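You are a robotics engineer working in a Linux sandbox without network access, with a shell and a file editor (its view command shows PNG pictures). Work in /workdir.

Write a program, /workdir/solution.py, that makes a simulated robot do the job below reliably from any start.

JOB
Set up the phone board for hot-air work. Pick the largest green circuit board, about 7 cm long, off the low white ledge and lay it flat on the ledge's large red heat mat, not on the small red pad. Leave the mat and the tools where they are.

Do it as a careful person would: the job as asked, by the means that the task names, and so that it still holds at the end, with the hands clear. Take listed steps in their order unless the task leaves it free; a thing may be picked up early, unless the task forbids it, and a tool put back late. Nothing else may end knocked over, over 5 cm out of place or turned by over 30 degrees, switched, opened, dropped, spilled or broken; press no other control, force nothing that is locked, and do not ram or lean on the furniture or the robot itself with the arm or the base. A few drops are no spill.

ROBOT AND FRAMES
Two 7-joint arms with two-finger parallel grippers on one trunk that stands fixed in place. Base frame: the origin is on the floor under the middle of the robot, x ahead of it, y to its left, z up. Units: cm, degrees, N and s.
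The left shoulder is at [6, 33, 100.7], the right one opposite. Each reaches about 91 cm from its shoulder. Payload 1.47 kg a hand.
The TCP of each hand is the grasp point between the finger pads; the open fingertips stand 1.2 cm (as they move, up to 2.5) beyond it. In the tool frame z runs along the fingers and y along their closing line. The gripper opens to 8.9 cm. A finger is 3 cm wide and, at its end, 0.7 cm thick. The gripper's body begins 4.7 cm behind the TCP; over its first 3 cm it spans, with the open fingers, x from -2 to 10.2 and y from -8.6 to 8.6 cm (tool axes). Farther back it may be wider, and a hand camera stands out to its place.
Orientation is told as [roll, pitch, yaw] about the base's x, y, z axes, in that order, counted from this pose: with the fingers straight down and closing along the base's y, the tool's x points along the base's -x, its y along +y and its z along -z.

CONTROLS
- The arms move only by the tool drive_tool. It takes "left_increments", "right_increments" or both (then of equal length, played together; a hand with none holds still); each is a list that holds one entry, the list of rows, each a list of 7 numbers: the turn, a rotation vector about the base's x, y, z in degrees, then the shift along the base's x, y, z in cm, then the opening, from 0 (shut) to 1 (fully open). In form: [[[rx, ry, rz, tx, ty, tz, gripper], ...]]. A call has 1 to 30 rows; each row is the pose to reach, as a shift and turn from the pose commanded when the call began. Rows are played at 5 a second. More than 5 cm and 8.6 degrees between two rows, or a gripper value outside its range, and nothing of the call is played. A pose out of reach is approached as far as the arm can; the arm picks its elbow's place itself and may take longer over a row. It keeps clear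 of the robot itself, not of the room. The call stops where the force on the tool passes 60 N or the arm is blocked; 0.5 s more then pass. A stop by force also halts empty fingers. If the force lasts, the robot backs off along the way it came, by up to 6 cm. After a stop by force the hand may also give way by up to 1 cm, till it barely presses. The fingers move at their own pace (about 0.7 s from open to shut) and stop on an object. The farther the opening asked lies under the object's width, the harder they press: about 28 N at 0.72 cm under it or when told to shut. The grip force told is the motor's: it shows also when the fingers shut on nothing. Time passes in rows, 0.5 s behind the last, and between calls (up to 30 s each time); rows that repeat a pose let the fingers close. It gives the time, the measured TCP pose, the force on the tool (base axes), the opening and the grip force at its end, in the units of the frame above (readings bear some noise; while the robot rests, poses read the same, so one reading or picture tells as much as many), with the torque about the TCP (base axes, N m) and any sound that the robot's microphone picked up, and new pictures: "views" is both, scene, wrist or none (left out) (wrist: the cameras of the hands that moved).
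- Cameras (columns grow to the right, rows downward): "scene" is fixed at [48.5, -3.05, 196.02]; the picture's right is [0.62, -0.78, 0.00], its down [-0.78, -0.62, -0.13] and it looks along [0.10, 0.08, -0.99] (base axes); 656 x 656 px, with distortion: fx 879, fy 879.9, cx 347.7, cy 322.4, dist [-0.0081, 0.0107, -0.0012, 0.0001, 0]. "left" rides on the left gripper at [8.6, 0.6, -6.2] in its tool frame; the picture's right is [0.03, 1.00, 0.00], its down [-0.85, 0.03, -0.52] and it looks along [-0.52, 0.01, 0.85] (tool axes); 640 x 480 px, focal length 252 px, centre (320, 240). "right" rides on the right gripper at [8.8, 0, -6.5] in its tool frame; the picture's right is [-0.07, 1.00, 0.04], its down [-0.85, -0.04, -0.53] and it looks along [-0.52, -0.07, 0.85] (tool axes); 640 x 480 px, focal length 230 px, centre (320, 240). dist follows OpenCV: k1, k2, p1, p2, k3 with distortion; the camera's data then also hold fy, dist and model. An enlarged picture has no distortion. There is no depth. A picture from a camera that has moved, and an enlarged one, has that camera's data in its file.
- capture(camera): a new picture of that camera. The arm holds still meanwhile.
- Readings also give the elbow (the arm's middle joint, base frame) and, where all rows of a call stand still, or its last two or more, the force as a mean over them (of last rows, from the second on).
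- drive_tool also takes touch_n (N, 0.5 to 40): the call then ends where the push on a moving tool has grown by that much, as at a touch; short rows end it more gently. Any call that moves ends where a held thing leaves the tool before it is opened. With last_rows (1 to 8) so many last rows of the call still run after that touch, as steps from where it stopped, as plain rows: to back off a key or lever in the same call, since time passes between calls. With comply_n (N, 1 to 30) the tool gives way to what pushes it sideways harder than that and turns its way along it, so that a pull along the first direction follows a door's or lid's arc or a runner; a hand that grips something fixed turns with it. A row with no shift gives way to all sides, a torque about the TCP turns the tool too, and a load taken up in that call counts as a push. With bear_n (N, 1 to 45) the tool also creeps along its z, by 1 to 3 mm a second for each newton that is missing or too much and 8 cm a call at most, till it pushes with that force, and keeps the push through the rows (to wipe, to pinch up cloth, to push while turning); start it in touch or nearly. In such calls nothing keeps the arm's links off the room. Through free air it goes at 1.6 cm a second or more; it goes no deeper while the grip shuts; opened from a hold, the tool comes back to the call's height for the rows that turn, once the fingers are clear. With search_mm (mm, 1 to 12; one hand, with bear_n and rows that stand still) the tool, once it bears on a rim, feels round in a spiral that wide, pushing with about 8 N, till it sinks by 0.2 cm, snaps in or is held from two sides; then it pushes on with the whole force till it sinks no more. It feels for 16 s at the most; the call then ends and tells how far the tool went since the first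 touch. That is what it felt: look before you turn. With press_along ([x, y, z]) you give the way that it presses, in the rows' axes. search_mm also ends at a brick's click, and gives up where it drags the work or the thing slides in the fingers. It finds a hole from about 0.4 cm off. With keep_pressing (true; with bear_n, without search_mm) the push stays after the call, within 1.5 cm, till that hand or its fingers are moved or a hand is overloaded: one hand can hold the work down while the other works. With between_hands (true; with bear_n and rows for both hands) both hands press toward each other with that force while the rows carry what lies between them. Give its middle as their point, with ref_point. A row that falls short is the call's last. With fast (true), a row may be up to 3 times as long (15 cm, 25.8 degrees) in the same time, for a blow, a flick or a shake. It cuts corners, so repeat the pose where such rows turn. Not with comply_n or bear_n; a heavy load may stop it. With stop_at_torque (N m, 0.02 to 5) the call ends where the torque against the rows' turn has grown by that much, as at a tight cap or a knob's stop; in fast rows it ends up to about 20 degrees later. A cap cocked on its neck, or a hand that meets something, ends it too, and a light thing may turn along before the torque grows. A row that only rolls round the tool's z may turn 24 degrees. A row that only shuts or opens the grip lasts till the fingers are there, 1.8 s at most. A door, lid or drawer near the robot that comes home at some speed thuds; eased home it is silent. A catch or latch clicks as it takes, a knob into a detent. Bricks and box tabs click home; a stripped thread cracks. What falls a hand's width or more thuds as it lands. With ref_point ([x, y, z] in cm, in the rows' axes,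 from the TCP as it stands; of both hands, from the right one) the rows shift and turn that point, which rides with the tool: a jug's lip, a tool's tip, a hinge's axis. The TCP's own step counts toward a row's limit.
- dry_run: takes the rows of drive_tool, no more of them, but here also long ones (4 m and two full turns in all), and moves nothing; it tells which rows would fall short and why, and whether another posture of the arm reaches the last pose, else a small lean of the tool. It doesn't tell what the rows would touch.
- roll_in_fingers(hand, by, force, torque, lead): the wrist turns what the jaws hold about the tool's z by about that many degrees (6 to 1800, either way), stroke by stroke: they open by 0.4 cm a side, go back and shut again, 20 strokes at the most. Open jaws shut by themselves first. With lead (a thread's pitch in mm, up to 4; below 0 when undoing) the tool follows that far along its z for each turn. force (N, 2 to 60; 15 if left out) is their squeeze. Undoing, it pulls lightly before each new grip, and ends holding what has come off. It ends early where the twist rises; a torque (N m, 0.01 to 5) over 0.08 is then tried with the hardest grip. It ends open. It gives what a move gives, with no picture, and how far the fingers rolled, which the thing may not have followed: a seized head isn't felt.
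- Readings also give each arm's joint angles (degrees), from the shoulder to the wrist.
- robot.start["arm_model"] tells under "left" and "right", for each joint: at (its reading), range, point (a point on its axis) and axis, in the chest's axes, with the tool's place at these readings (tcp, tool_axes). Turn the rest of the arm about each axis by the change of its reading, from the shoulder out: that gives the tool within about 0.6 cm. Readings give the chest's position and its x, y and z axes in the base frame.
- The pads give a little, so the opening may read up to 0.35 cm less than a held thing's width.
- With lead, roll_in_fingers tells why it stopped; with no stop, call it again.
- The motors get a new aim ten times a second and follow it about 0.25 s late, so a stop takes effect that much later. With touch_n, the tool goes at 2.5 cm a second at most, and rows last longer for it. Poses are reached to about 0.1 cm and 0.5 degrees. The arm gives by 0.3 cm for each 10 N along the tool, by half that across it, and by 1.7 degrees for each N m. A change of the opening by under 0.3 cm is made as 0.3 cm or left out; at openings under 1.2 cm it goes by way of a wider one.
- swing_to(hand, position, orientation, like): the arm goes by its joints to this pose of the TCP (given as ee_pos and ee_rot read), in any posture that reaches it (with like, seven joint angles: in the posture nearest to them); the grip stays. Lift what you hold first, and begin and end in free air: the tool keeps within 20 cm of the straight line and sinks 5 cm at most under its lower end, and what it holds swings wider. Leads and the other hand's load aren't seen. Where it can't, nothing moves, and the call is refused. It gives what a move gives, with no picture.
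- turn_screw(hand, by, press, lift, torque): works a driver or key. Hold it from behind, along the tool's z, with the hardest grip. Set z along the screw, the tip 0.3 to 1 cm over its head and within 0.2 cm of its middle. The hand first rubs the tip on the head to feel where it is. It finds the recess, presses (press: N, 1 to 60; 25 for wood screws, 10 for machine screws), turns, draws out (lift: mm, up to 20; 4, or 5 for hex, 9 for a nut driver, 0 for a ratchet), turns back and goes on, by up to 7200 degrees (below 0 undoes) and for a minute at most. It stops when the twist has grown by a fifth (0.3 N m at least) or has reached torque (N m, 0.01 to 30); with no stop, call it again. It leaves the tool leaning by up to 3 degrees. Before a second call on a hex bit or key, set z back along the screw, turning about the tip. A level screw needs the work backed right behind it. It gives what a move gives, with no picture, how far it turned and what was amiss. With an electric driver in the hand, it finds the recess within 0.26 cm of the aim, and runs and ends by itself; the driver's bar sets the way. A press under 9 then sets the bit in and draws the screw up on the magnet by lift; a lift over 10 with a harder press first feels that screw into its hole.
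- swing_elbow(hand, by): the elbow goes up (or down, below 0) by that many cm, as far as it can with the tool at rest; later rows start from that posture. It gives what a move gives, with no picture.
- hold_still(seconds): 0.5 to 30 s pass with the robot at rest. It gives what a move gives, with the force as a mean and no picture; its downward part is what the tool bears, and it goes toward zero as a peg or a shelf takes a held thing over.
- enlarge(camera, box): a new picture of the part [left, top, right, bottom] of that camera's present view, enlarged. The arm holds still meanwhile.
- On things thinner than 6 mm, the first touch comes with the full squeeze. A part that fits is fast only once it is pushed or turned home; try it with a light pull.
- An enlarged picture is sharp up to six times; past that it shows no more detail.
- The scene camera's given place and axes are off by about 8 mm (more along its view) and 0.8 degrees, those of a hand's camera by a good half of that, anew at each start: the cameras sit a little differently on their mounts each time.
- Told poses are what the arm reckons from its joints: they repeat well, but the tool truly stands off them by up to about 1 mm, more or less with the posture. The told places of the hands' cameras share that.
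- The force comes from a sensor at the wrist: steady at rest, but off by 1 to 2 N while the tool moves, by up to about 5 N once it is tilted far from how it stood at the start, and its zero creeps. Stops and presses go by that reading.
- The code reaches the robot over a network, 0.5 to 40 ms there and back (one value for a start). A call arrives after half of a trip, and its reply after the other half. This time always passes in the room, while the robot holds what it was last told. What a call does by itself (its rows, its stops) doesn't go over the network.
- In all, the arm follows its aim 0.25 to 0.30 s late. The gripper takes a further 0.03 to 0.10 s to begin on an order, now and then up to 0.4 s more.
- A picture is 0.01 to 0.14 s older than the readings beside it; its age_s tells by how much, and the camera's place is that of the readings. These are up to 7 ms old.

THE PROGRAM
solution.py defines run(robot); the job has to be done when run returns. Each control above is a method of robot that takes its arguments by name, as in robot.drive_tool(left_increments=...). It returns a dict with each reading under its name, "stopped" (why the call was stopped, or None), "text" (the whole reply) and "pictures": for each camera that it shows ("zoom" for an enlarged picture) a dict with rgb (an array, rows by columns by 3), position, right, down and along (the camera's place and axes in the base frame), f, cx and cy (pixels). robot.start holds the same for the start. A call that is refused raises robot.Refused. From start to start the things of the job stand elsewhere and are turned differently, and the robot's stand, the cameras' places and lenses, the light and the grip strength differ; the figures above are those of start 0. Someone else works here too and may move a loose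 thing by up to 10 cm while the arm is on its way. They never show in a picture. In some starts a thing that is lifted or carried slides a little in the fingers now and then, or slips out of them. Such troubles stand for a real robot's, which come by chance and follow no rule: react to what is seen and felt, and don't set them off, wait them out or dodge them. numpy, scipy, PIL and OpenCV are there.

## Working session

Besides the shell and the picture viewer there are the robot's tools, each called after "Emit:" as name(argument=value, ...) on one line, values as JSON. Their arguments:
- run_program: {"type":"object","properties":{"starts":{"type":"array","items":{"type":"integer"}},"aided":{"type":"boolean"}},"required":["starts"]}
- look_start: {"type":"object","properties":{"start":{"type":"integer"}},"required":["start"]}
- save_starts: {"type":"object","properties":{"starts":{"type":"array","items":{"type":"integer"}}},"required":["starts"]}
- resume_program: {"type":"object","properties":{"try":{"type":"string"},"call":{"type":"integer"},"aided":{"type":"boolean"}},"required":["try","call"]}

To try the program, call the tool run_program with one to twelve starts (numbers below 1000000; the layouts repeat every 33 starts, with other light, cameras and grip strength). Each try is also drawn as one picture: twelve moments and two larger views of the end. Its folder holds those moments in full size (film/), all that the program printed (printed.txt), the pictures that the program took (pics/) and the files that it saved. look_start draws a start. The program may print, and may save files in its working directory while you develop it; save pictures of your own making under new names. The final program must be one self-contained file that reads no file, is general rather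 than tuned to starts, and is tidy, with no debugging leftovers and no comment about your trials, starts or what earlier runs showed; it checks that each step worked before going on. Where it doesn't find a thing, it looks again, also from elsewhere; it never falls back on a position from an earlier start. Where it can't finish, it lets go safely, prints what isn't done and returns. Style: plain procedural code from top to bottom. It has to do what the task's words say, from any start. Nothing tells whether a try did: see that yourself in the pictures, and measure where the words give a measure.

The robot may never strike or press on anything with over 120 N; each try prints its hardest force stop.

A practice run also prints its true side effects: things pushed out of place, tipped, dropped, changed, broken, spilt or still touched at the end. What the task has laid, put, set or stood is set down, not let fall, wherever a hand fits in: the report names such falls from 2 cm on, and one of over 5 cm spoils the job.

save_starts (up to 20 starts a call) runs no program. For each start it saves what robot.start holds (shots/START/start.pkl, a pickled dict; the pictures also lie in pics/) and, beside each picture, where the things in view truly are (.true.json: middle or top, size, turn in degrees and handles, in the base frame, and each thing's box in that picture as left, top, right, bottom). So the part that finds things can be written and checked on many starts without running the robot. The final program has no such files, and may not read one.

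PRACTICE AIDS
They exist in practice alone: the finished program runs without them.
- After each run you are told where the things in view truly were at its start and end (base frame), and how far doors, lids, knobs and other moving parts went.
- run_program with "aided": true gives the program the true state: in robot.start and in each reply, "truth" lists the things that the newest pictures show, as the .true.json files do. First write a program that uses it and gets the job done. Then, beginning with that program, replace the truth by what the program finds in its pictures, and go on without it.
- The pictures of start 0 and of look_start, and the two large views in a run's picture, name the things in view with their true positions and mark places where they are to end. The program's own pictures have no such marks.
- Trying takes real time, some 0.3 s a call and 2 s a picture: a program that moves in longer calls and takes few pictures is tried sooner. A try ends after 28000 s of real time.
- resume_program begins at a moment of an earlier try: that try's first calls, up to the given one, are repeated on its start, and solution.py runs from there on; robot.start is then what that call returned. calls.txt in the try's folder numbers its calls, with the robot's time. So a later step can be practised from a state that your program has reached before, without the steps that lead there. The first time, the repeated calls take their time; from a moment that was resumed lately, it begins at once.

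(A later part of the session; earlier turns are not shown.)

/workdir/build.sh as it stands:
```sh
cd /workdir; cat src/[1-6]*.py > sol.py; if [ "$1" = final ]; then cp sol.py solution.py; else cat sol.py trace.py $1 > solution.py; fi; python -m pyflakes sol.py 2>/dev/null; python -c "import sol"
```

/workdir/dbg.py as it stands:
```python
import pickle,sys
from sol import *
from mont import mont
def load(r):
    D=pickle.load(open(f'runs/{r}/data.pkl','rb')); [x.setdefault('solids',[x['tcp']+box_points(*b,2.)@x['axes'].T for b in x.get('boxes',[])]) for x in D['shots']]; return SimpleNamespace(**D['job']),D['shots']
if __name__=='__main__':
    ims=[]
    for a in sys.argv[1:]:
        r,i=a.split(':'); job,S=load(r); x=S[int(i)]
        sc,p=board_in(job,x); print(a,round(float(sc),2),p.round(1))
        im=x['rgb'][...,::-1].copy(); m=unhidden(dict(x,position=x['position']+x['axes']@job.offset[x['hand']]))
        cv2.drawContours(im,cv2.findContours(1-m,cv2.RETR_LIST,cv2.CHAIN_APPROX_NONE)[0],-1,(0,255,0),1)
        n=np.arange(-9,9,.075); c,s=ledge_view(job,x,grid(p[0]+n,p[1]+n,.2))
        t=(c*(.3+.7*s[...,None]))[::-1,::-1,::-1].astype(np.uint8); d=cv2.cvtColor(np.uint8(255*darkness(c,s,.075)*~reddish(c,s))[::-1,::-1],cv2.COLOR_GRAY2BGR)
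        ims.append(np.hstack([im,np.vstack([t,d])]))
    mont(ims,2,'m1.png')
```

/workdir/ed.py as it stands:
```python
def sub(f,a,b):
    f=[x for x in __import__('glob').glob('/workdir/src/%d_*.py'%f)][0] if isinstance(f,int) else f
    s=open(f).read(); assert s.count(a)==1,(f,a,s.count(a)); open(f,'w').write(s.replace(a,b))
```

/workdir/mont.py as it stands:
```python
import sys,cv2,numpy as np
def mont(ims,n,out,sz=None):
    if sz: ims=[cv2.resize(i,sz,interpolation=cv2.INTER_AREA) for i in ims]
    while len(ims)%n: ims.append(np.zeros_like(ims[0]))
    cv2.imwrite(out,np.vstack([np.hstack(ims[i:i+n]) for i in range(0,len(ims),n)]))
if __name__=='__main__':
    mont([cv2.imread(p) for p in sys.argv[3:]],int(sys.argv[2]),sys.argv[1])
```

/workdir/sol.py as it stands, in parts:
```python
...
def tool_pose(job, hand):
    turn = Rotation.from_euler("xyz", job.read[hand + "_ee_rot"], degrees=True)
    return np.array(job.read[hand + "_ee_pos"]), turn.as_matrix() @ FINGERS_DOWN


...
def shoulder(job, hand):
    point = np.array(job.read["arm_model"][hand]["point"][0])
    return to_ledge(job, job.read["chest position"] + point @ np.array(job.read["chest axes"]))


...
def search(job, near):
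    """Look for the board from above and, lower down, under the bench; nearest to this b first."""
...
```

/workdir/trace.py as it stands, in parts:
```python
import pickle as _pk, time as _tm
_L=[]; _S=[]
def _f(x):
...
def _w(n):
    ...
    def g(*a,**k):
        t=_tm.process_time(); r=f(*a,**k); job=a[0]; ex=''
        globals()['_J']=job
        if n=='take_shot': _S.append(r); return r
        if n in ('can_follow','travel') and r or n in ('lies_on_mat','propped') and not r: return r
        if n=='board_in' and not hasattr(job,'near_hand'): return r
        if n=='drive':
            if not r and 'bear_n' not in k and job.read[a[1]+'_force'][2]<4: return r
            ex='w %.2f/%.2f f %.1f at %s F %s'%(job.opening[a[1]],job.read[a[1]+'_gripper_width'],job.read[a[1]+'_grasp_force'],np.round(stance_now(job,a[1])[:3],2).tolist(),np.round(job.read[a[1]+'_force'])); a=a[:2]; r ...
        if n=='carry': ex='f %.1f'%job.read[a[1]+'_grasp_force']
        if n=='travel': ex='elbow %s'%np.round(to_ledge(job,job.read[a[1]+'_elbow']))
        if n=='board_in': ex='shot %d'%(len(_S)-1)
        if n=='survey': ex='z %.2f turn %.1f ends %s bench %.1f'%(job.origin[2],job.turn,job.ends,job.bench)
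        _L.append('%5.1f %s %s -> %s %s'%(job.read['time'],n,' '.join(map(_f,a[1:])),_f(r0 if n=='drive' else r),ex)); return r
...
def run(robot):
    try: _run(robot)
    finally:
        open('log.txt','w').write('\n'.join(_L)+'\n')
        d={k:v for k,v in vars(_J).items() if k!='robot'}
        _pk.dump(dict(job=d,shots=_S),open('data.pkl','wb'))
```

```bash
cd /workdir && python - <<'E'
import dbg, numpy as np, cv2
from sol import *
from mont import mont
job,S=dbg.load('046_start140')
print(len(S))
mont([S[i]['rgb'][...,::-1] for i in (2,11,12,13,14,15,16,17,18)],3,'m1.png')
E
```

```text
21
```

View /workdir/m1.png

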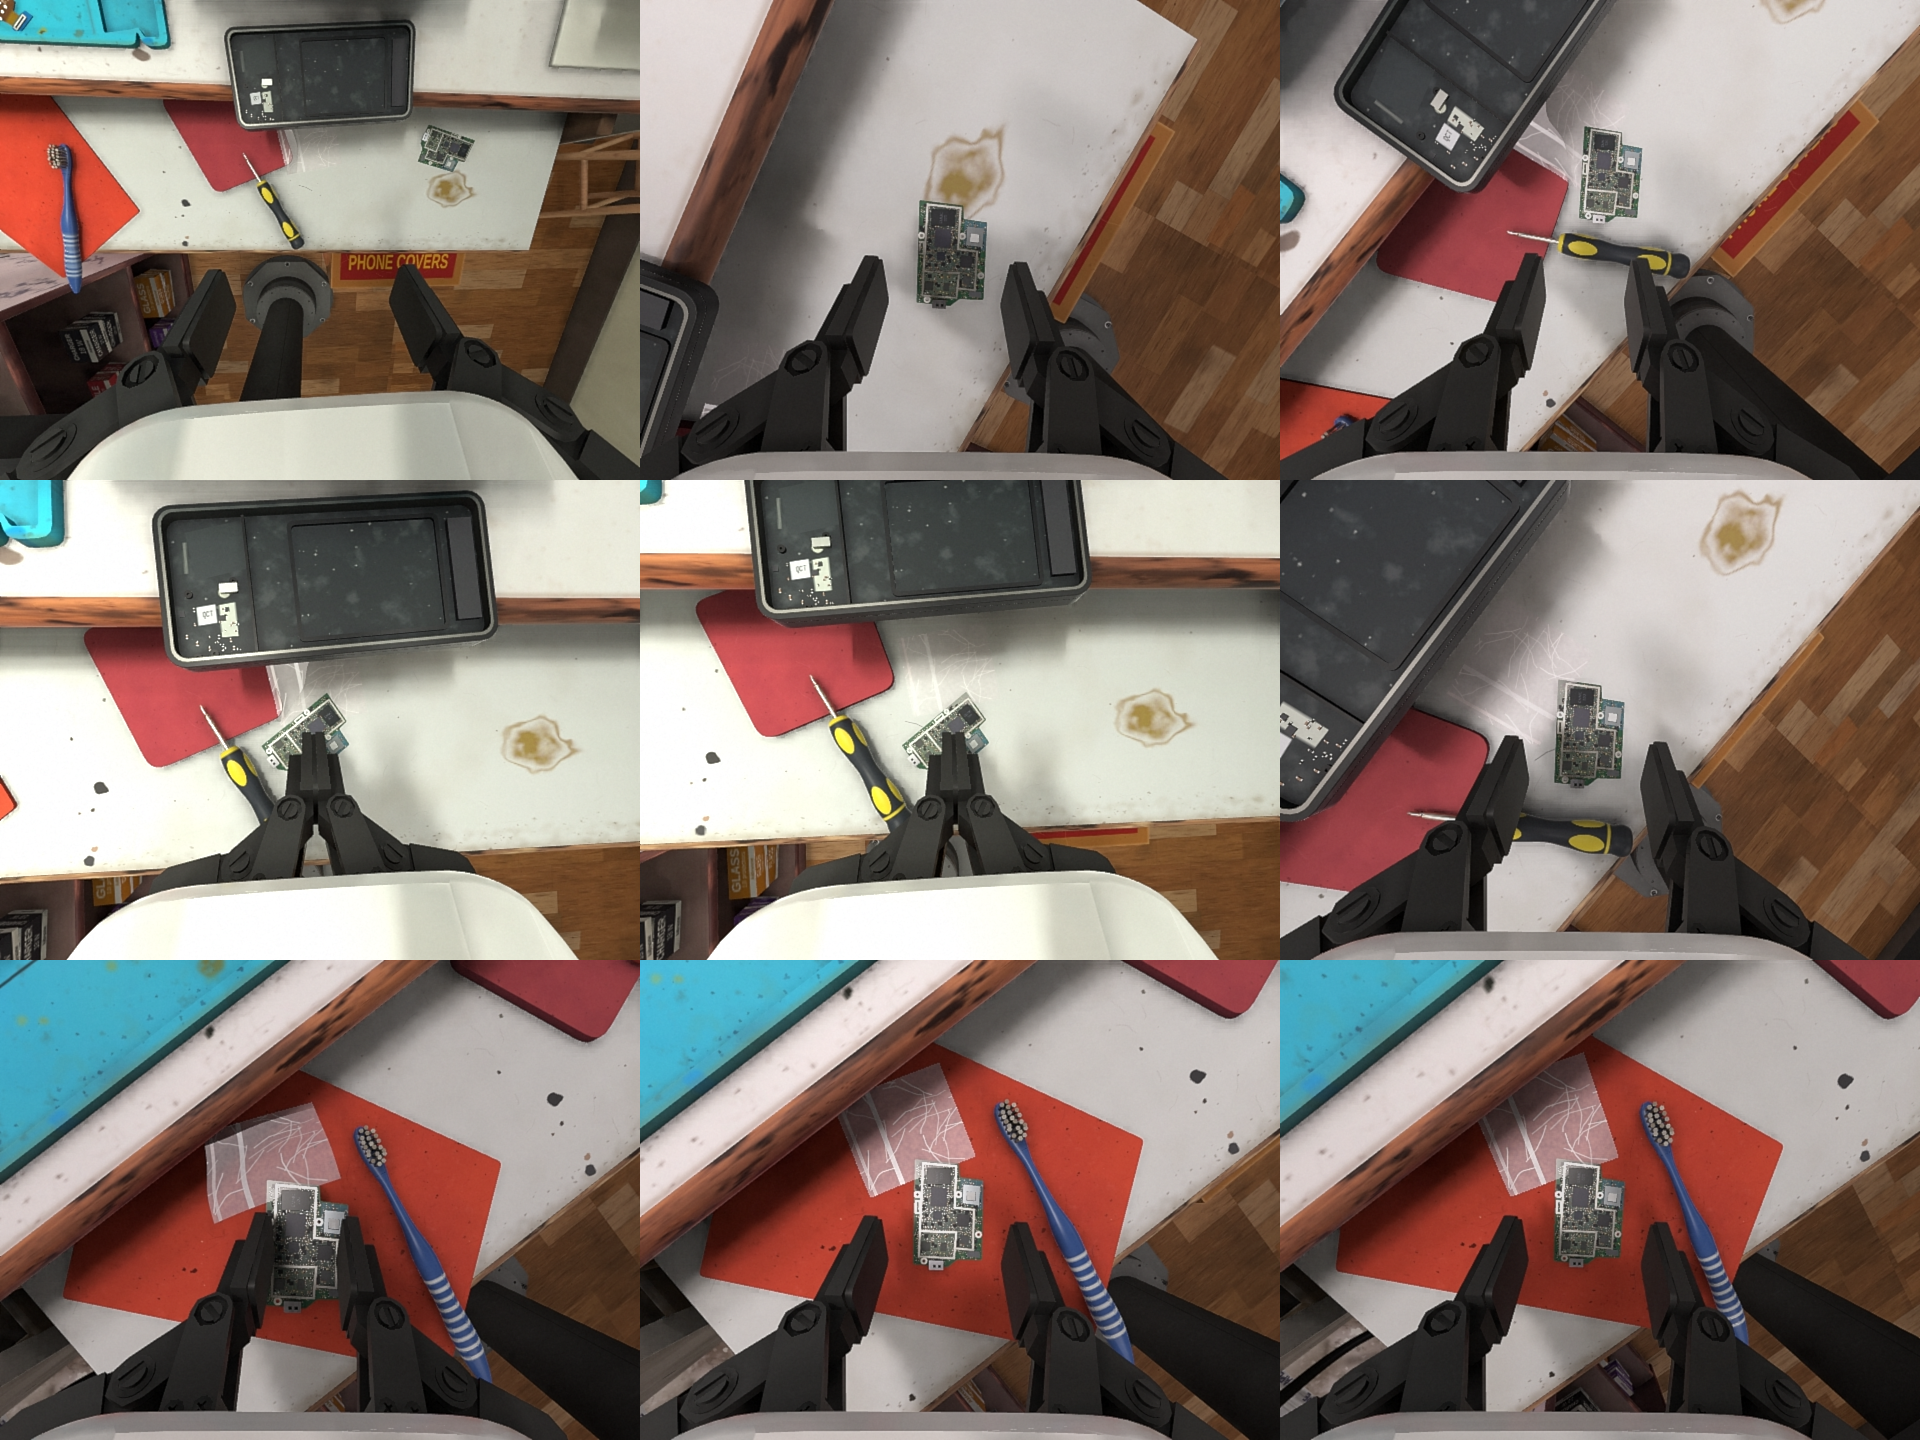

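```bash
cd /workdir && cat exp10.py; sh build.sh exp10.py
```

```text
_NAMES={'donor board':'B','precision screwdriver':'sd','old toothbrush':'tb','red laminating pad':'pad','worn heat mat':'mat','clear wrapper film':'film'}
def _all(job,cams):
    out={}
    for c in cams:
        for t in job.robot.capture(camera=c).get('truth',[]):
            if t['name'] in _NAMES:
                out[_NAMES[t['name']]]=np.array([*to_ledge(job,t.get('centre',t.get('top'))),wrap(t.get('yaw',0)-job.turn)])
                if t['name']=='donor board': out['raw']=t
    return out
def _P(*a): print(*a,file=open('exp.txt','a'))
_lay=lay_board_on_mat
def lay_board_on_mat(job,board):
    rng=np.random.default_rng(int(abs(job.origin[0])*1000)+SEED)
    T=_all(job,['scene','left','right']); _lay(job,board); hand=job.near_hand
    T.update(_all(job,['scene',hand]))
    for k in range(N):
        board=spot_board(job,[take_shot(job,hand)])
        pl=hover_to_pinch(job,board,LANDING,hand)
        if not pl: _P('no pinch'); return
        st=pl[1]; job.opening[hand]=LANDING; come_down(job,hand,st); pinch(job,hand)
        tg=('sd','tb')[k%2]; t=T[tg]; d=about_z(t[3])[:,0]
        s=np.clip((LANE-t[0])/d[0],-7,7); b=t[1]+s*d[1]+rng.uniform(-3,3); h=rng.uniform(-25,25)
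        g=np.array([LANE,b,2.8,h,30,0])
        move(job,hand,[raised(st,2.8)],.5); move(job,hand,[g,g],2)
        if holds(job,hand): drive(job,hand,[[0]*6+[5.6]]*3)
        let_go(job,hand)
        T.update(_all(job,[hand])); T0=dict(T); n0=len(_L); t0=job.read['time']
        _L.append('=== trial %d %s'%(k,T['B'].round(1)))
        try: _lay(job,spot_board(job,[take_shot(job,hand)])); res='OK'
        except GiveUp as e: res='GIVEUP %s'%e
        T.update(_all(job,['scene',hand]))
        acts=''.join('S' if 'hover_to_slide' in l and 'None' not in l else 'P' if ' pinch ' in l and 'True' in l else 'p' if ' pinch ' in l else 'L' if ' search ' in l else 'x' if ' carry ' in l and 'False' in l else '' for l in _L[n0:])
        _P(k,tg,T0['B'].round(1).tolist(),T0['raw']['tilt'],res,acts,'%ds'%(job.read['time']-t0),*['%s %.1f/%d'%(n,np.linalg.norm(T[n][:2]-T0[n][:2]),wrap(T[n][3]-T0[n][3])) for n in T if n not in('B','raw') and n in T0 and (np.linalg.norm(T[n][:2]-T0[n][:2])>.25 or abs(wrap(T[n][3]-T0[n][3]))>2)])
        if res!='OK': return
N=6;SEED=0
```

Emit:
run_program(starts=[166,170,176], aided=true)

```text
start 166: the program ran to its end; ended at 395 s after 267 calls; force stops 1, the hardest at 60 N; side effects: none; picture: runs/047_start166/film.png
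truly, at the start (base frame, cm): donor board middle [57.5, -5.2, 73.1], turned -1.0 degrees; worn heat mat top [59.3, 35.5, 73.1], turned -90.0 degrees; precision screwdriver middle [59.2, 8.7, 73.8], turned -146.0 degrees; warmer dial middle [75.7, 0.3, 83.5], turned to 0.0 degrees (shut 0.0, open 270.0); clear wrapper film middle [66.7, 4.8, 73.1], its own corners [[62.8, 7.2, 73.6], [64.8, 0.5, 72.9], [70.7, 2.3, 72.9], [68.7, 8.9, 73.7]], 100% lying open; warmer power switch middle [75.9, 4.8, 83.6], turned to -0.0 degrees (shut 0.0, open 24.0); opened phone middle [71.3, 8.1, 78.8], turned -85.0 degrees; old toothbrush middle [61.9, 28.2, 73.8], turned -127.0 degrees; red laminating pad middle [66.7, 13.4, 73.2], turned -64.0 degrees; blue port board middle [71.6, 31.3, 78.7], turned -29.0 degrees; SIM reader flex cable middle [72.4, 28.4, 79.4], turned 46.0 degrees; UV start key middle [80.2, -26.3, 87.4], slid to -0.0 (shut 0.0, open 0.2); UV curing lamp middle [80.4, -22.5, 82.8], turned -85.0 degrees; charger power switch middle [87.5, -7.7, 80.3], turned to -0.0 degrees (shut 0.0, open 24.0); buzzer module middle [74.3, 52.5, 79.0], turned -70.0 degrees; camera bracket middle [77.8, 42.1, 78.9], turned -69.0 degrees
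truly, at the end (base frame, cm): donor board middle [59.4, 39.1, 73.3], turned 5.0 degrees; worn heat mat top [59.6, 35.5, 73.1], turned -90.0 degrees; old toothbrush middle [62.6, 27.9, 73.8], turned -134.0 degrees; blue port board middle [71.6, 31.3, 78.7], turned -29.0 degrees; SIM reader flex cable middle [72.4, 28.4, 79.4], turned 46.0 degrees; display label card middle [79.2, 26.4, 78.7], turned -17.0 degrees; red laminating pad middle [66.7, 13.3, 73.2], turned -64.0 degrees; silicone repair mat middle [84.5, 40.2, 78.6], turned -85.0 degrees; precision screwdriver middle [59.1, 8.7, 73.8], turned -146.0 degrees; opened phone middle [71.3, 8.1, 78.8], turned -85.0 degrees; warmer power switch middle [75.9, 4.8, 83.6], turned to -0.0 degrees (shut 0.0, open 24.0); clear wrapper film middle [68.0, 3.3, 72.9], its own corners [[63.6, 5.0, 72.9], [66.8, -1.2, 72.9], [72.3, 1.7, 72.9], [69.1, 7.9, 72.9]], 100% lying open
truly, parts that move: warmer dial turns from 0 (shut) to 270 (open) degrees: 0 at the start, 0 to 0 on the way, 0 at the end; warmer power switch turns from 0 (shut) to 24 (open) degrees: -0 at the start, -0 to -0 on the way, -0 at the end; UV start key slides from 0 (shut) to 2 (open) mm: -0 at the start, -0 to -0 on the way, -0 at the end; charger power switch turns from 0 (shut) to 24 (open) degrees: -0 at the start, -0 to -0 on the way, -0 at the end
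The board lies flat on the large red mat.

start 170: the program ran to its end; ended at 418 s after 279 calls; force stops 0; side effects: none; picture: runs/047_start170/film.png
truly, at the start (base frame, cm): donor board middle [57.4, -14.3, 71.9], turned 10.0 degrees; worn heat mat top [63.0, 21.0, 71.9], turned -92.0 degrees; old toothbrush middle [65.3, 13.6, 72.6], turned -129.0 degrees; blue port board middle [74.5, 17.5, 77.5], turned -36.0 degrees; SIM reader flex cable middle [75.1, 14.4, 77.5], turned 37.0 degrees; precision screwdriver middle [59.5, -3.4, 72.6], turned -153.0 degrees; warmer dial middle [74.8, -13.7, 82.3], turned to 0.0 degrees (shut 0.0, open 270.0); red laminating pad middle [67.4, 0.3, 72.0], turned -71.0 degrees; warmer power switch middle [75.5, -9.3, 82.4], turned to -0.0 degrees (shut 0.0, open 24.0); clear wrapper film middle [66.4, -8.2, 72.0], its own corners [[62.8, -5.3, 72.5], [64.0, -12.1, 71.7], [70.1, -11.1, 71.7], [68.9, -4.3, 72.5]], 100% lying open; opened phone middle [71.4, -5.5, 77.6], turned -92.0 degrees; display label card middle [81.5, 11.8, 77.5], turned -24.0 degrees; camera bracket middle [82.0, 27.5, 77.7], turned -76.0 degrees; UV curing lamp middle [76.7, -36.9, 81.6], turned -92.0 degrees; black SIM tray middle [84.5, 15.0, 77.6], turned -5.0 degrees; blue SIM tray middle [86.7, 17.8, 77.6], turned -15.0 degrees
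truly, at the end (base frame, cm): donor board middle [60.3, 25.3, 72.1], turned -66.0 degrees; worn heat mat top [63.4, 20.8, 71.9], turned -91.0 degrees; blue port board middle [74.5, 17.5, 77.5], turned -36.0 degrees; old toothbrush middle [67.6, 13.0, 72.6], turned -136.0 degrees; SIM reader flex cable middle [75.1, 14.4, 77.5], turned 37.0 degrees; camera bracket middle [82.0, 27.5, 77.7], turned -76.0 degrees; display label card middle [81.5, 11.8, 77.5], turned -24.0 degrees; used paper wipe middle [85.0, 30.9, 77.6], its own corners [[82.6, 33.8, 77.5], [84.5, 27.2, 77.5], [87.5, 28.1, 77.5], [85.5, 34.7, 77.5]], 100% lying open; red laminating pad middle [67.5, 0.2, 72.0], turned -71.0 degrees; black SIM tray middle [84.5, 15.0, 77.6], turned -5.0 degrees; precision screwdriver middle [59.7, -3.6, 72.6], turned -156.0 degrees; UV curing lamp middle [76.7, -36.9, 81.6], turned -92.0 degrees; silicone repair mat middle [88.4, 24.8, 77.4], turned -92.0 degrees; opened phone middle [71.4, -5.5, 77.6], turned -92.0 degrees; screen protector pack middle [90.3, 21.5, 78.1], turned -37.0 degrees; clear wrapper film middle [66.5, -8.3, 72.0], its own corners [[62.9, -5.3, 72.4], [63.9, -12.2, 71.7], [70.1, -11.2, 71.7], [69.0, -4.4, 72.5]], 100% lying open
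truly, parts that move: warmer dial turns from 0 (shut) to 270 (open) degrees: 0 at the start, 0 to 0 on the way, 0 at the end; warmer power switch turns from 0 (shut) to 24 (open) degrees: -0 at the start, -0 to -0 on the way, -0 at the end
The board lies flat on the large red mat.

start 176: the program ran to its end; ended at 195 s after 127 calls; force stops 0; side effects: none; picture: runs/047_start176/film.png
truly, at the start (base frame, cm): donor board middle [69.2, -7.3, 72.3], turned -4.0 degrees; worn heat mat top [69.3, 29.3, 72.4], turned -89.0 degrees; old toothbrush middle [72.0, 22.0, 73.1], turned -127.0 degrees; blue port board middle [82.3, 26.7, 78.0], turned -29.0 degrees; precision screwdriver middle [70.0, 4.1, 73.1], turned -146.0 degrees; cracked screen middle [96.6, -54.2, 78.4], turned -85.0 degrees; cracked smartphone middle [96.6, -54.2, 77.9], turned -85.0 degrees; SIM reader flex cable middle [83.3, 23.7, 78.0], turned 44.0 degrees; scratched circuit board middle [88.8, -39.8, 77.8], turned -77.0 degrees
truly, at the end (base frame, cm): donor board middle [68.3, 25.6, 72.6], turned 26.0 degrees; worn heat mat top [69.0, 31.5, 72.4], turned -91.0 degrees; old toothbrush middle [71.7, 23.9, 73.1], turned -128.0 degrees; blue port board middle [82.3, 26.7, 78.0], turned -29.0 degrees; SIM reader flex cable middle [83.3, 23.7, 78.0], turned 44.0 degrees; red laminating pad middle [77.4, 8.8, 72.4], turned -64.0 degrees; precision screwdriver middle [70.0, 4.1, 73.1], turned -146.0 degrees; display label card middle [90.0, 21.9, 78.0], turned -17.0 degrees; warmer dial middle [86.5, -4.2, 82.8], turned to 0.0 degrees (shut 0.0, open 270.0); camera bracket middle [88.5, 37.6, 78.2], turned -69.0 degrees; opened phone middle [82.1,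 3.5, 78.1], turned -85.0 degrees; black SIM tray middle [92.5, 25.5, 78.0], turned 2.0 degrees; clear wrapper film middle [77.5, 0.2, 72.4], its own corners [[73.5, 2.6, 72.9], [75.5, -4.0, 72.2], [81.5, -2.2, 72.2], [79.4, 4.4, 72.9]], 100% lying open; warmer power switch middle [86.7, 0.3, 82.9], turned to -0.0 degrees (shut 0.0, open 24.0); buzzer module middle [85.0, 47.9, 78.2], turned -70.0 degrees; blue SIM tray middle [94.3, 28.6, 78.0], turned -8.0 degrees
truly, parts that move: warmer power switch turns from 0 (shut) to 24 (open) degrees: -0 at the start, -0 to -0 on the way, -0 at the end; warmer dial turns from 0 (shut) to 270 (open) degrees: 0 at the start, 0 to 0 on the way, 0 at the end; charger power switch turns from 0 (shut) to 24 (open) degrees: -0 at the start, -0 to -0 on the way, -0 at the end; tweezer leg turns from 0 (shut) to 6 (open) degrees: -0 at the start, -0 to -0 on the way, -0 at the end
The board lies flat on the large red mat.
```

```bash
cd /workdir && tail runs/047*/exp.txt
```

```text
==> runs/047_start166/exp.txt <==
0 sd [7.3, 34.2, 0.4, 0.5] 0 OK L 21s
1 tb [8.1, 15.8, 0.8, 9.5] 13 OK P 28s tb 0.3/-4
2 sd [6.6, 6.1, 1.3, 22.5] 23 OK P 30s
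3 tb [8.3, 16.8, 0.8, 12.5] 15 OK P 28s
4 sd [7.9, 0.7, 0.2, 28.5] 0 OK SP 43s
5 tb [8.0, 15.1, 0.2, 19.5] 0 OK SLP 49s

==> runs/047_start170/exp.txt <==
0 sd [7.9, 13.4, 1.3, -15.2] 16 OK PxPxP 65s tb 0.4/2
1 tb [7.2, 12.4, 1.1, -13.2] 15 OK PxP 42s tb 0.3/3
2 sd [6.7, 1.8, 1.3, 9.8] 24 OK P 30s sd 0.3/-3
3 tb [7.1, 10.9, 1.0, -4.2] 15 OK PxPxP 61s tb 1.4/-12
4 sd [8.0, 16.7, 0.3, 10.8] 0 OK P 33s
5 tb [5.7, 28.2, 0.3, -63.2] 0 OK  3s

==> runs/047_start176/exp.txt <==
0 sd [12.8, 34.5, 0.3, -1.2] 0 OK L 29s
1 tb [8.2, 11.2, 0.8, 36.8] 20 OK PxS 58s mat 2.2/-2 tb 1.8/-1
no pinch
```

```bash
cd /workdir && grep -B5 -A6 "tool pas" runs/047_start166/log.txt | cut -c1-170; echo; sed -n '/=== trial 1/,$p' runs/047_start176/log.txt | cut -c1-170
```

```text
156.4 face_in  -> [8.8, 34.2, 0.0, 1.9, 0.0, 0.0] 
156.4 lies_on_mat [8.8, 34.2, 0.0, 1.9, 0.0, 0.0] -> True 
156.4 face_in  -> [8.7, 34.2, 0.0, 1.3, 0.0, 0.0] 
160.0 hover_to_pinch [8.7, 34.2, 0.0, 1.3, 0.0, 0.0] 4.00 left -> (left [7.9, 34.3, 0.0, 1.3, 30.0, 0.0] None) 
163.3 drive left -> : the force on the tool chan w 4.00/3.97 f 0.1 at [7.86, 34.29, 0.28] F [-0.  0.  1.]
166.2 drive left -> : the force on the tool pass w 2.70/3.25 f 18.2 at [7.84, 34.16, 0.33] F [-2.  1.  3.]
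169.0 drive left -> None w 2.70/3.25 f 17.8 at [7.94, 34.15, 0.32] F [-6.  0. 16.]
169.0 pinch left -> True 
=== trial 2 [ 6.6  6.1  1.3 22.5]
179.3 face_in  -> [6.5, 6.0, 1.0, 22.1, -5.4, -22.0] 
183.5 hover_to_pinch [6.5, 6.0, 1.0, 22.1, -5.4, -22.0] 4.00 left -> (left [5.7, 5.8, 0.9, -7.4, 41.2, 34.5] None) 
183.5 face_in  -> [6.5, 6.1, 1.1, 22.1, -5.5, -22.2] 

=== trial 1 [ 8.2 11.2  0.8 36.8]
135.5 face_in  -> [8.1, 11.3, 0.9, 34.2, 2.8, 21.9] 
140.3 hover_to_pinch [8.1, 11.3, 0.9, 34.2, 2.8, 21.9] 4.00 left -> (left [7.7, 11.2, 1.0, 69.3, 34.2, -41.5] None) 
140.3 face_in  -> [8.2, 11.3, 0.9, 34.6, 0.5, 19.7] 
145.4 drive left -> : the force on the tool chan w 4.00/3.91 f 0.0 at [7.81, 11.0, 0.9] F [-1.  1. -0.]
149.6 drive left -> None w 2.70/3.24 f 17.2 at [8.0, 10.77, 0.83] F [-1.  0. 13.]
149.6 pinch left -> True 
155.7 drive left -> : the arm was blocked (upper w 2.70/3.24 f 16.3 at [6.46, 18.14, 2.79] F [-0. -2. -2.]
155.7 carry left [4][7.6, 28.2, 1.5, 0.0, 30.0, 0.0] -> False f 16.3
158.8 drive left -> : the force on the tool chan w 2.70/3.24 f 15.8 at [6.43, 18.08, 0.79] F [-1. -2. -0.]
161.9 drive left -> : the force on the tool chan w 5.60/5.59 f 0.1 at [6.34, 17.85, 0.5] F [-1. -1. -1.]
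164.3 drive left -> : the arm was blocked (forea w 5.60/5.59 f 0.1 at [5.53, 15.81, 2.13] F [-0. -0. -2.]
164.3 face_in  -> [7.0, 18.3, 0.0, 21.8, -0.0, -0.0] 
164.3 hover_to_pinch [7.0, 18.3, 0.0, 21.8, -0.0, -0.0] 4.00 left -> None 
167.5 drive left -> : the arm was blocked (forea w 0.00/0.00 f 19.9 at [5.37, 16.13, 7.16] F [-1. -1. -2.]
167.5 travel left [4.7, 19.0, 2.5, 0.0, 45.0, 0.0] 0.00 -> False elbow [-30.  48.  31.]
170.3 drive left -> : the arm was blocked (forea w 0.00/0.00 f 19.8 at [5.19, 15.37, 7.36] F [-0. -1. -2.]
170.3 travel left [3.9, 18.6, 2.5, 0.0, 55.0, 0.0] 0.00 -> False elbow [-30.  48.  34.]
172.8 drive left -> : the arm was blocked (forea w 0.00/0.00 f 20.2 at [4.84, 16.33, 7.74] F [-0. -1. -2.]
172.8 travel left [4.1, 19.6, 2.5, -20.0, 55.0, 0.0] 0.00 -> False elbow [-33.  51.  34.]
175.8 hover_to_slide [7.0, 18.3, 0.0, 21.8, -0.0, -0.0] arr 0 -> (left [6.7, 19.0, -0.3, 20.0, 45.0, 0.0] [-0.8, 4.5, 0.0]) 
175.8 face_in  -> [7.0, 18.2, 0.0, 22.3, 0.0, 0.0] 
179.4 drive left -> : the arm was blocked (forea w 0.00/0.00 f 20.3 at [6.89, 19.31, 1.44] F [-1. -1. -2.]
181.3 drive left -> : the force on the tool chan w 0.00/0.00 f 19.6 at [6.93, 19.34, 0.56] F [-0. -1. -1.]
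184.1 drive left -> None w 0.00/0.00 f 20.1 at [6.55, 21.26, 0.31] F [-0. -4.  3.]
186.8 drive left -> None w 0.00/0.00 f 19.9 at [6.2, 23.39, 0.31] F [ 1. -4.  4.]
189.0 face_in  -> [6.5, 20.5, 0.0, 19.9, 0.0, 0.0] 
189.0 lies_on_mat [6.5, 20.5, 0.0, 19.9, 0.0, 0.0] -> True 
193.8 face_in  -> None 
193.8 board_in  -> (0.74 [6.5, 20.7, 0.0, 21.0, 0.0, 0.0]) shot 22
193.8 lies_on_mat [6.5, 20.7, 0.0, 21.0, 0.0, 0.0] -> True 
193.8 face_in  -> None 
193.8 board_in  -> (0.74 [6.5, 20.7, 0.0, 21.0, 0.0, 0.0]) shot 23
193.8 hover_to_pinch [6.5, 20.7, 0.0, 21.0, 0.0, 0.0] 4.00 left -> None 
```

```bash
cd /workdir && ls runs/047_start176; grep -n -i "block" runs/047_start176/calls.txt | cut -c1-400 | head; grep survey runs/047_start176/log.txt; grep -l "was blocked" runs/*/log.txt
```

```text
calls.txt
data.pkl
exp.txt
film
film.png
log.txt
pics
printed.txt
solution.py
 22.4 survey 26 -> [5.0, -12.6, 0.0, -9.0, 0.0, 0.0] z 72.20 turn 4.2 ends [-38.    43.75] bench 16.4
runs/047_start176/log.txt
```

View /workdir/runs/047_start176/film.png

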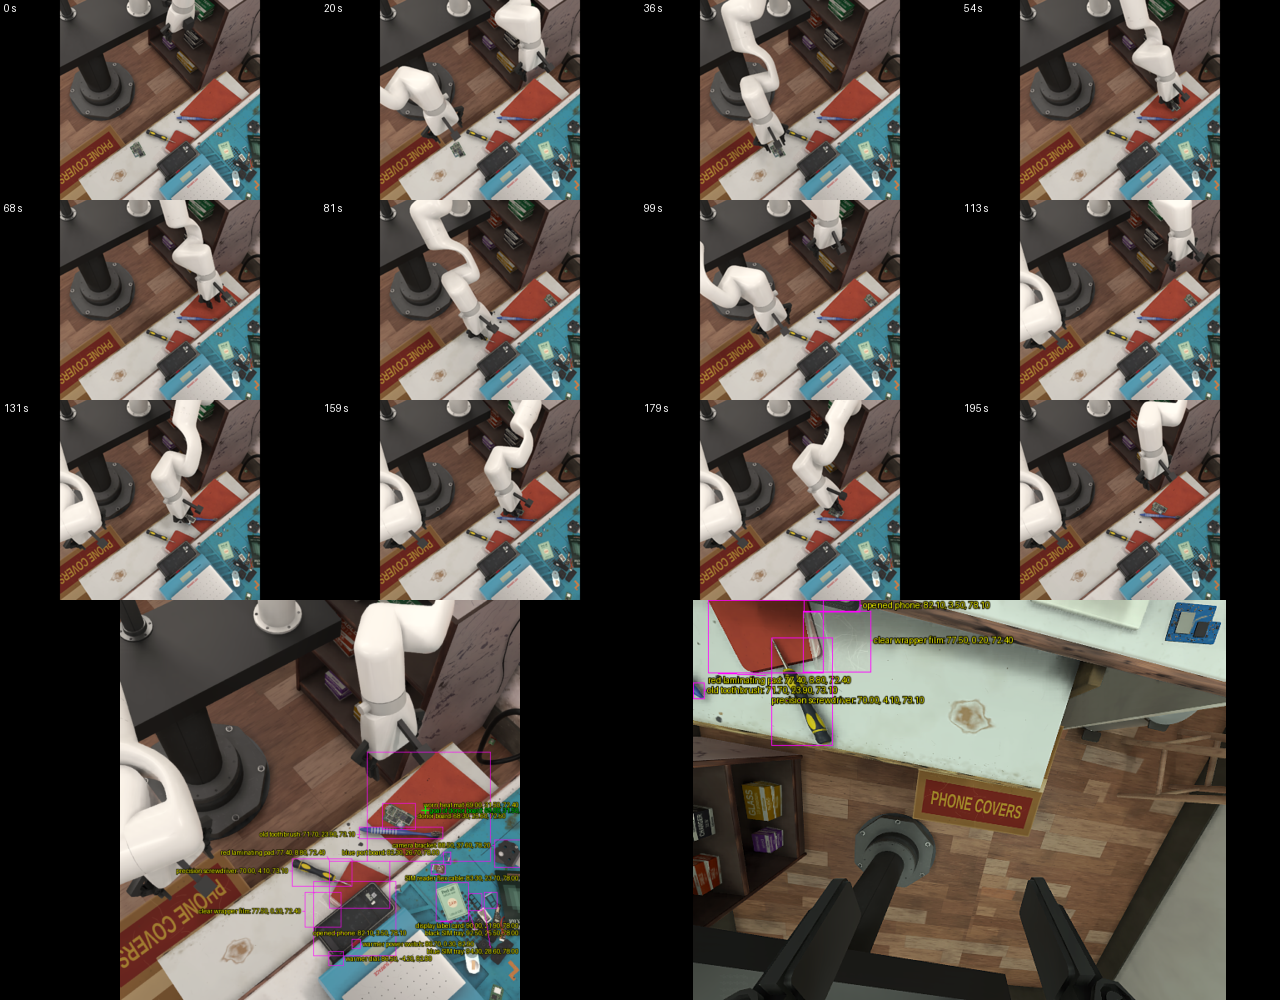

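```bash
cd /workdir && python - <<'E'
from ed import sub
sub('trace.py',"""        if n=='drive':
""","""        if n=='drive':
            _E.append((job.read['time'],a[1],np.array(job.read[a[1]+'_elbow']),*tool_pose(job,a[1]),job.read[a[1]+'_joint angles'],r))
""")
sub('trace.py',"_L=[]; _S=[]","_L=[]; _S=[]; _E=[]")
sub('trace.py',"shots=_S)","shots=_S,elbows=_E)")
import glob,re
seen={}
for d in sorted(glob.glob('runs/0[2-4]*/log.txt')):
    for l in open(d):
        m=re.search(r'survey.*turn (\S+) ends \[ *(\S+) +([\d.]+)',l)
        if m: seen[int(re.search(r'start(\d+)',d)[1])%33]=(d,m.groups())
import dbg,sol
for k in sorted(seen):
    try:
        job,_=dbg.load(seen[k][0].split('/')[1]); s=sol.shoulder(job,'left'); print(k,seen[k][1],'shoulder a %.0f, b-end %.0f'%(s[0],s[1]-job.ends[1]))
    except Exception as e: print(k,e)
E
sed -n 95,105p runs/047_start176/calls.txt | cut -c1-200; sh build.sh
```

```text
0 ('5.2', '-43.', '38.5') shoulder a -55, b-end -6
1 ('4.5', '-32.75', '49.') shoulder a -45, b-end -17
2 ('0.0', '-34.25', '47.25') shoulder a -51, b-end -14
3 ('-5.5', '-49.', '33.') shoulder a -35, b-end 0
4 ('3.2', '-37.5', '44.') shoulder a -40, b-end -11
5 ('-2.8', '-37.', '44.25') shoulder a -49, b-end -11
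6 ('-6.8', '-33.25', '48.25') shoulder a -61, b-end -15
7 ('40.2', '-35.', '47.5') shoulder a -22, b-end -26
8 ('0.5', '-42.75', '38.75') shoulder a -44, b-end -6
9 ('3.0', '-36.', '45.75') shoulder a -52, b-end -13
10 ('3.0', '-39.5', '41.5') shoulder a -57, b-end -9
11 ('4.2', '-38.', '43.75') shoulder a -55, b-end -11
12 ('-5.2', '-48.5', '33.5') shoulder a -48, b-end -0
13 ('3.0', '-42.', '39.25') shoulder a -52, b-end -7
14 ('-2.2', '-31.5', '50.') shoulder a -53, b-end -17
15 ('-0.5', '-44.5', '37.5') shoulder a -42, b-end -4
16 ('5.5', '-39.', '42.5') shoulder a -51, b-end -10
17 ('1.0', '-35.', '46.75') shoulder a -55, b-end -14
18 ('6.0', '-44.5', '37.25') shoulder a -41, b-end -5
19 ('-5.2', '-39.25', '42.5') shoulder a -51, b-end -9
95 149.6 s drive_tool
96 151.2 s drive_tool
97 155.7 s drive_tool
98 158.8 s drive_tool
99 160.3 s drive_tool
100 161.9 s drive_tool
101 164.3 s drive_tool
102 164.3 s capture
103 166.1 s dry_run
104 167.5 s drive_tool
105 167.5 s dry_run
```

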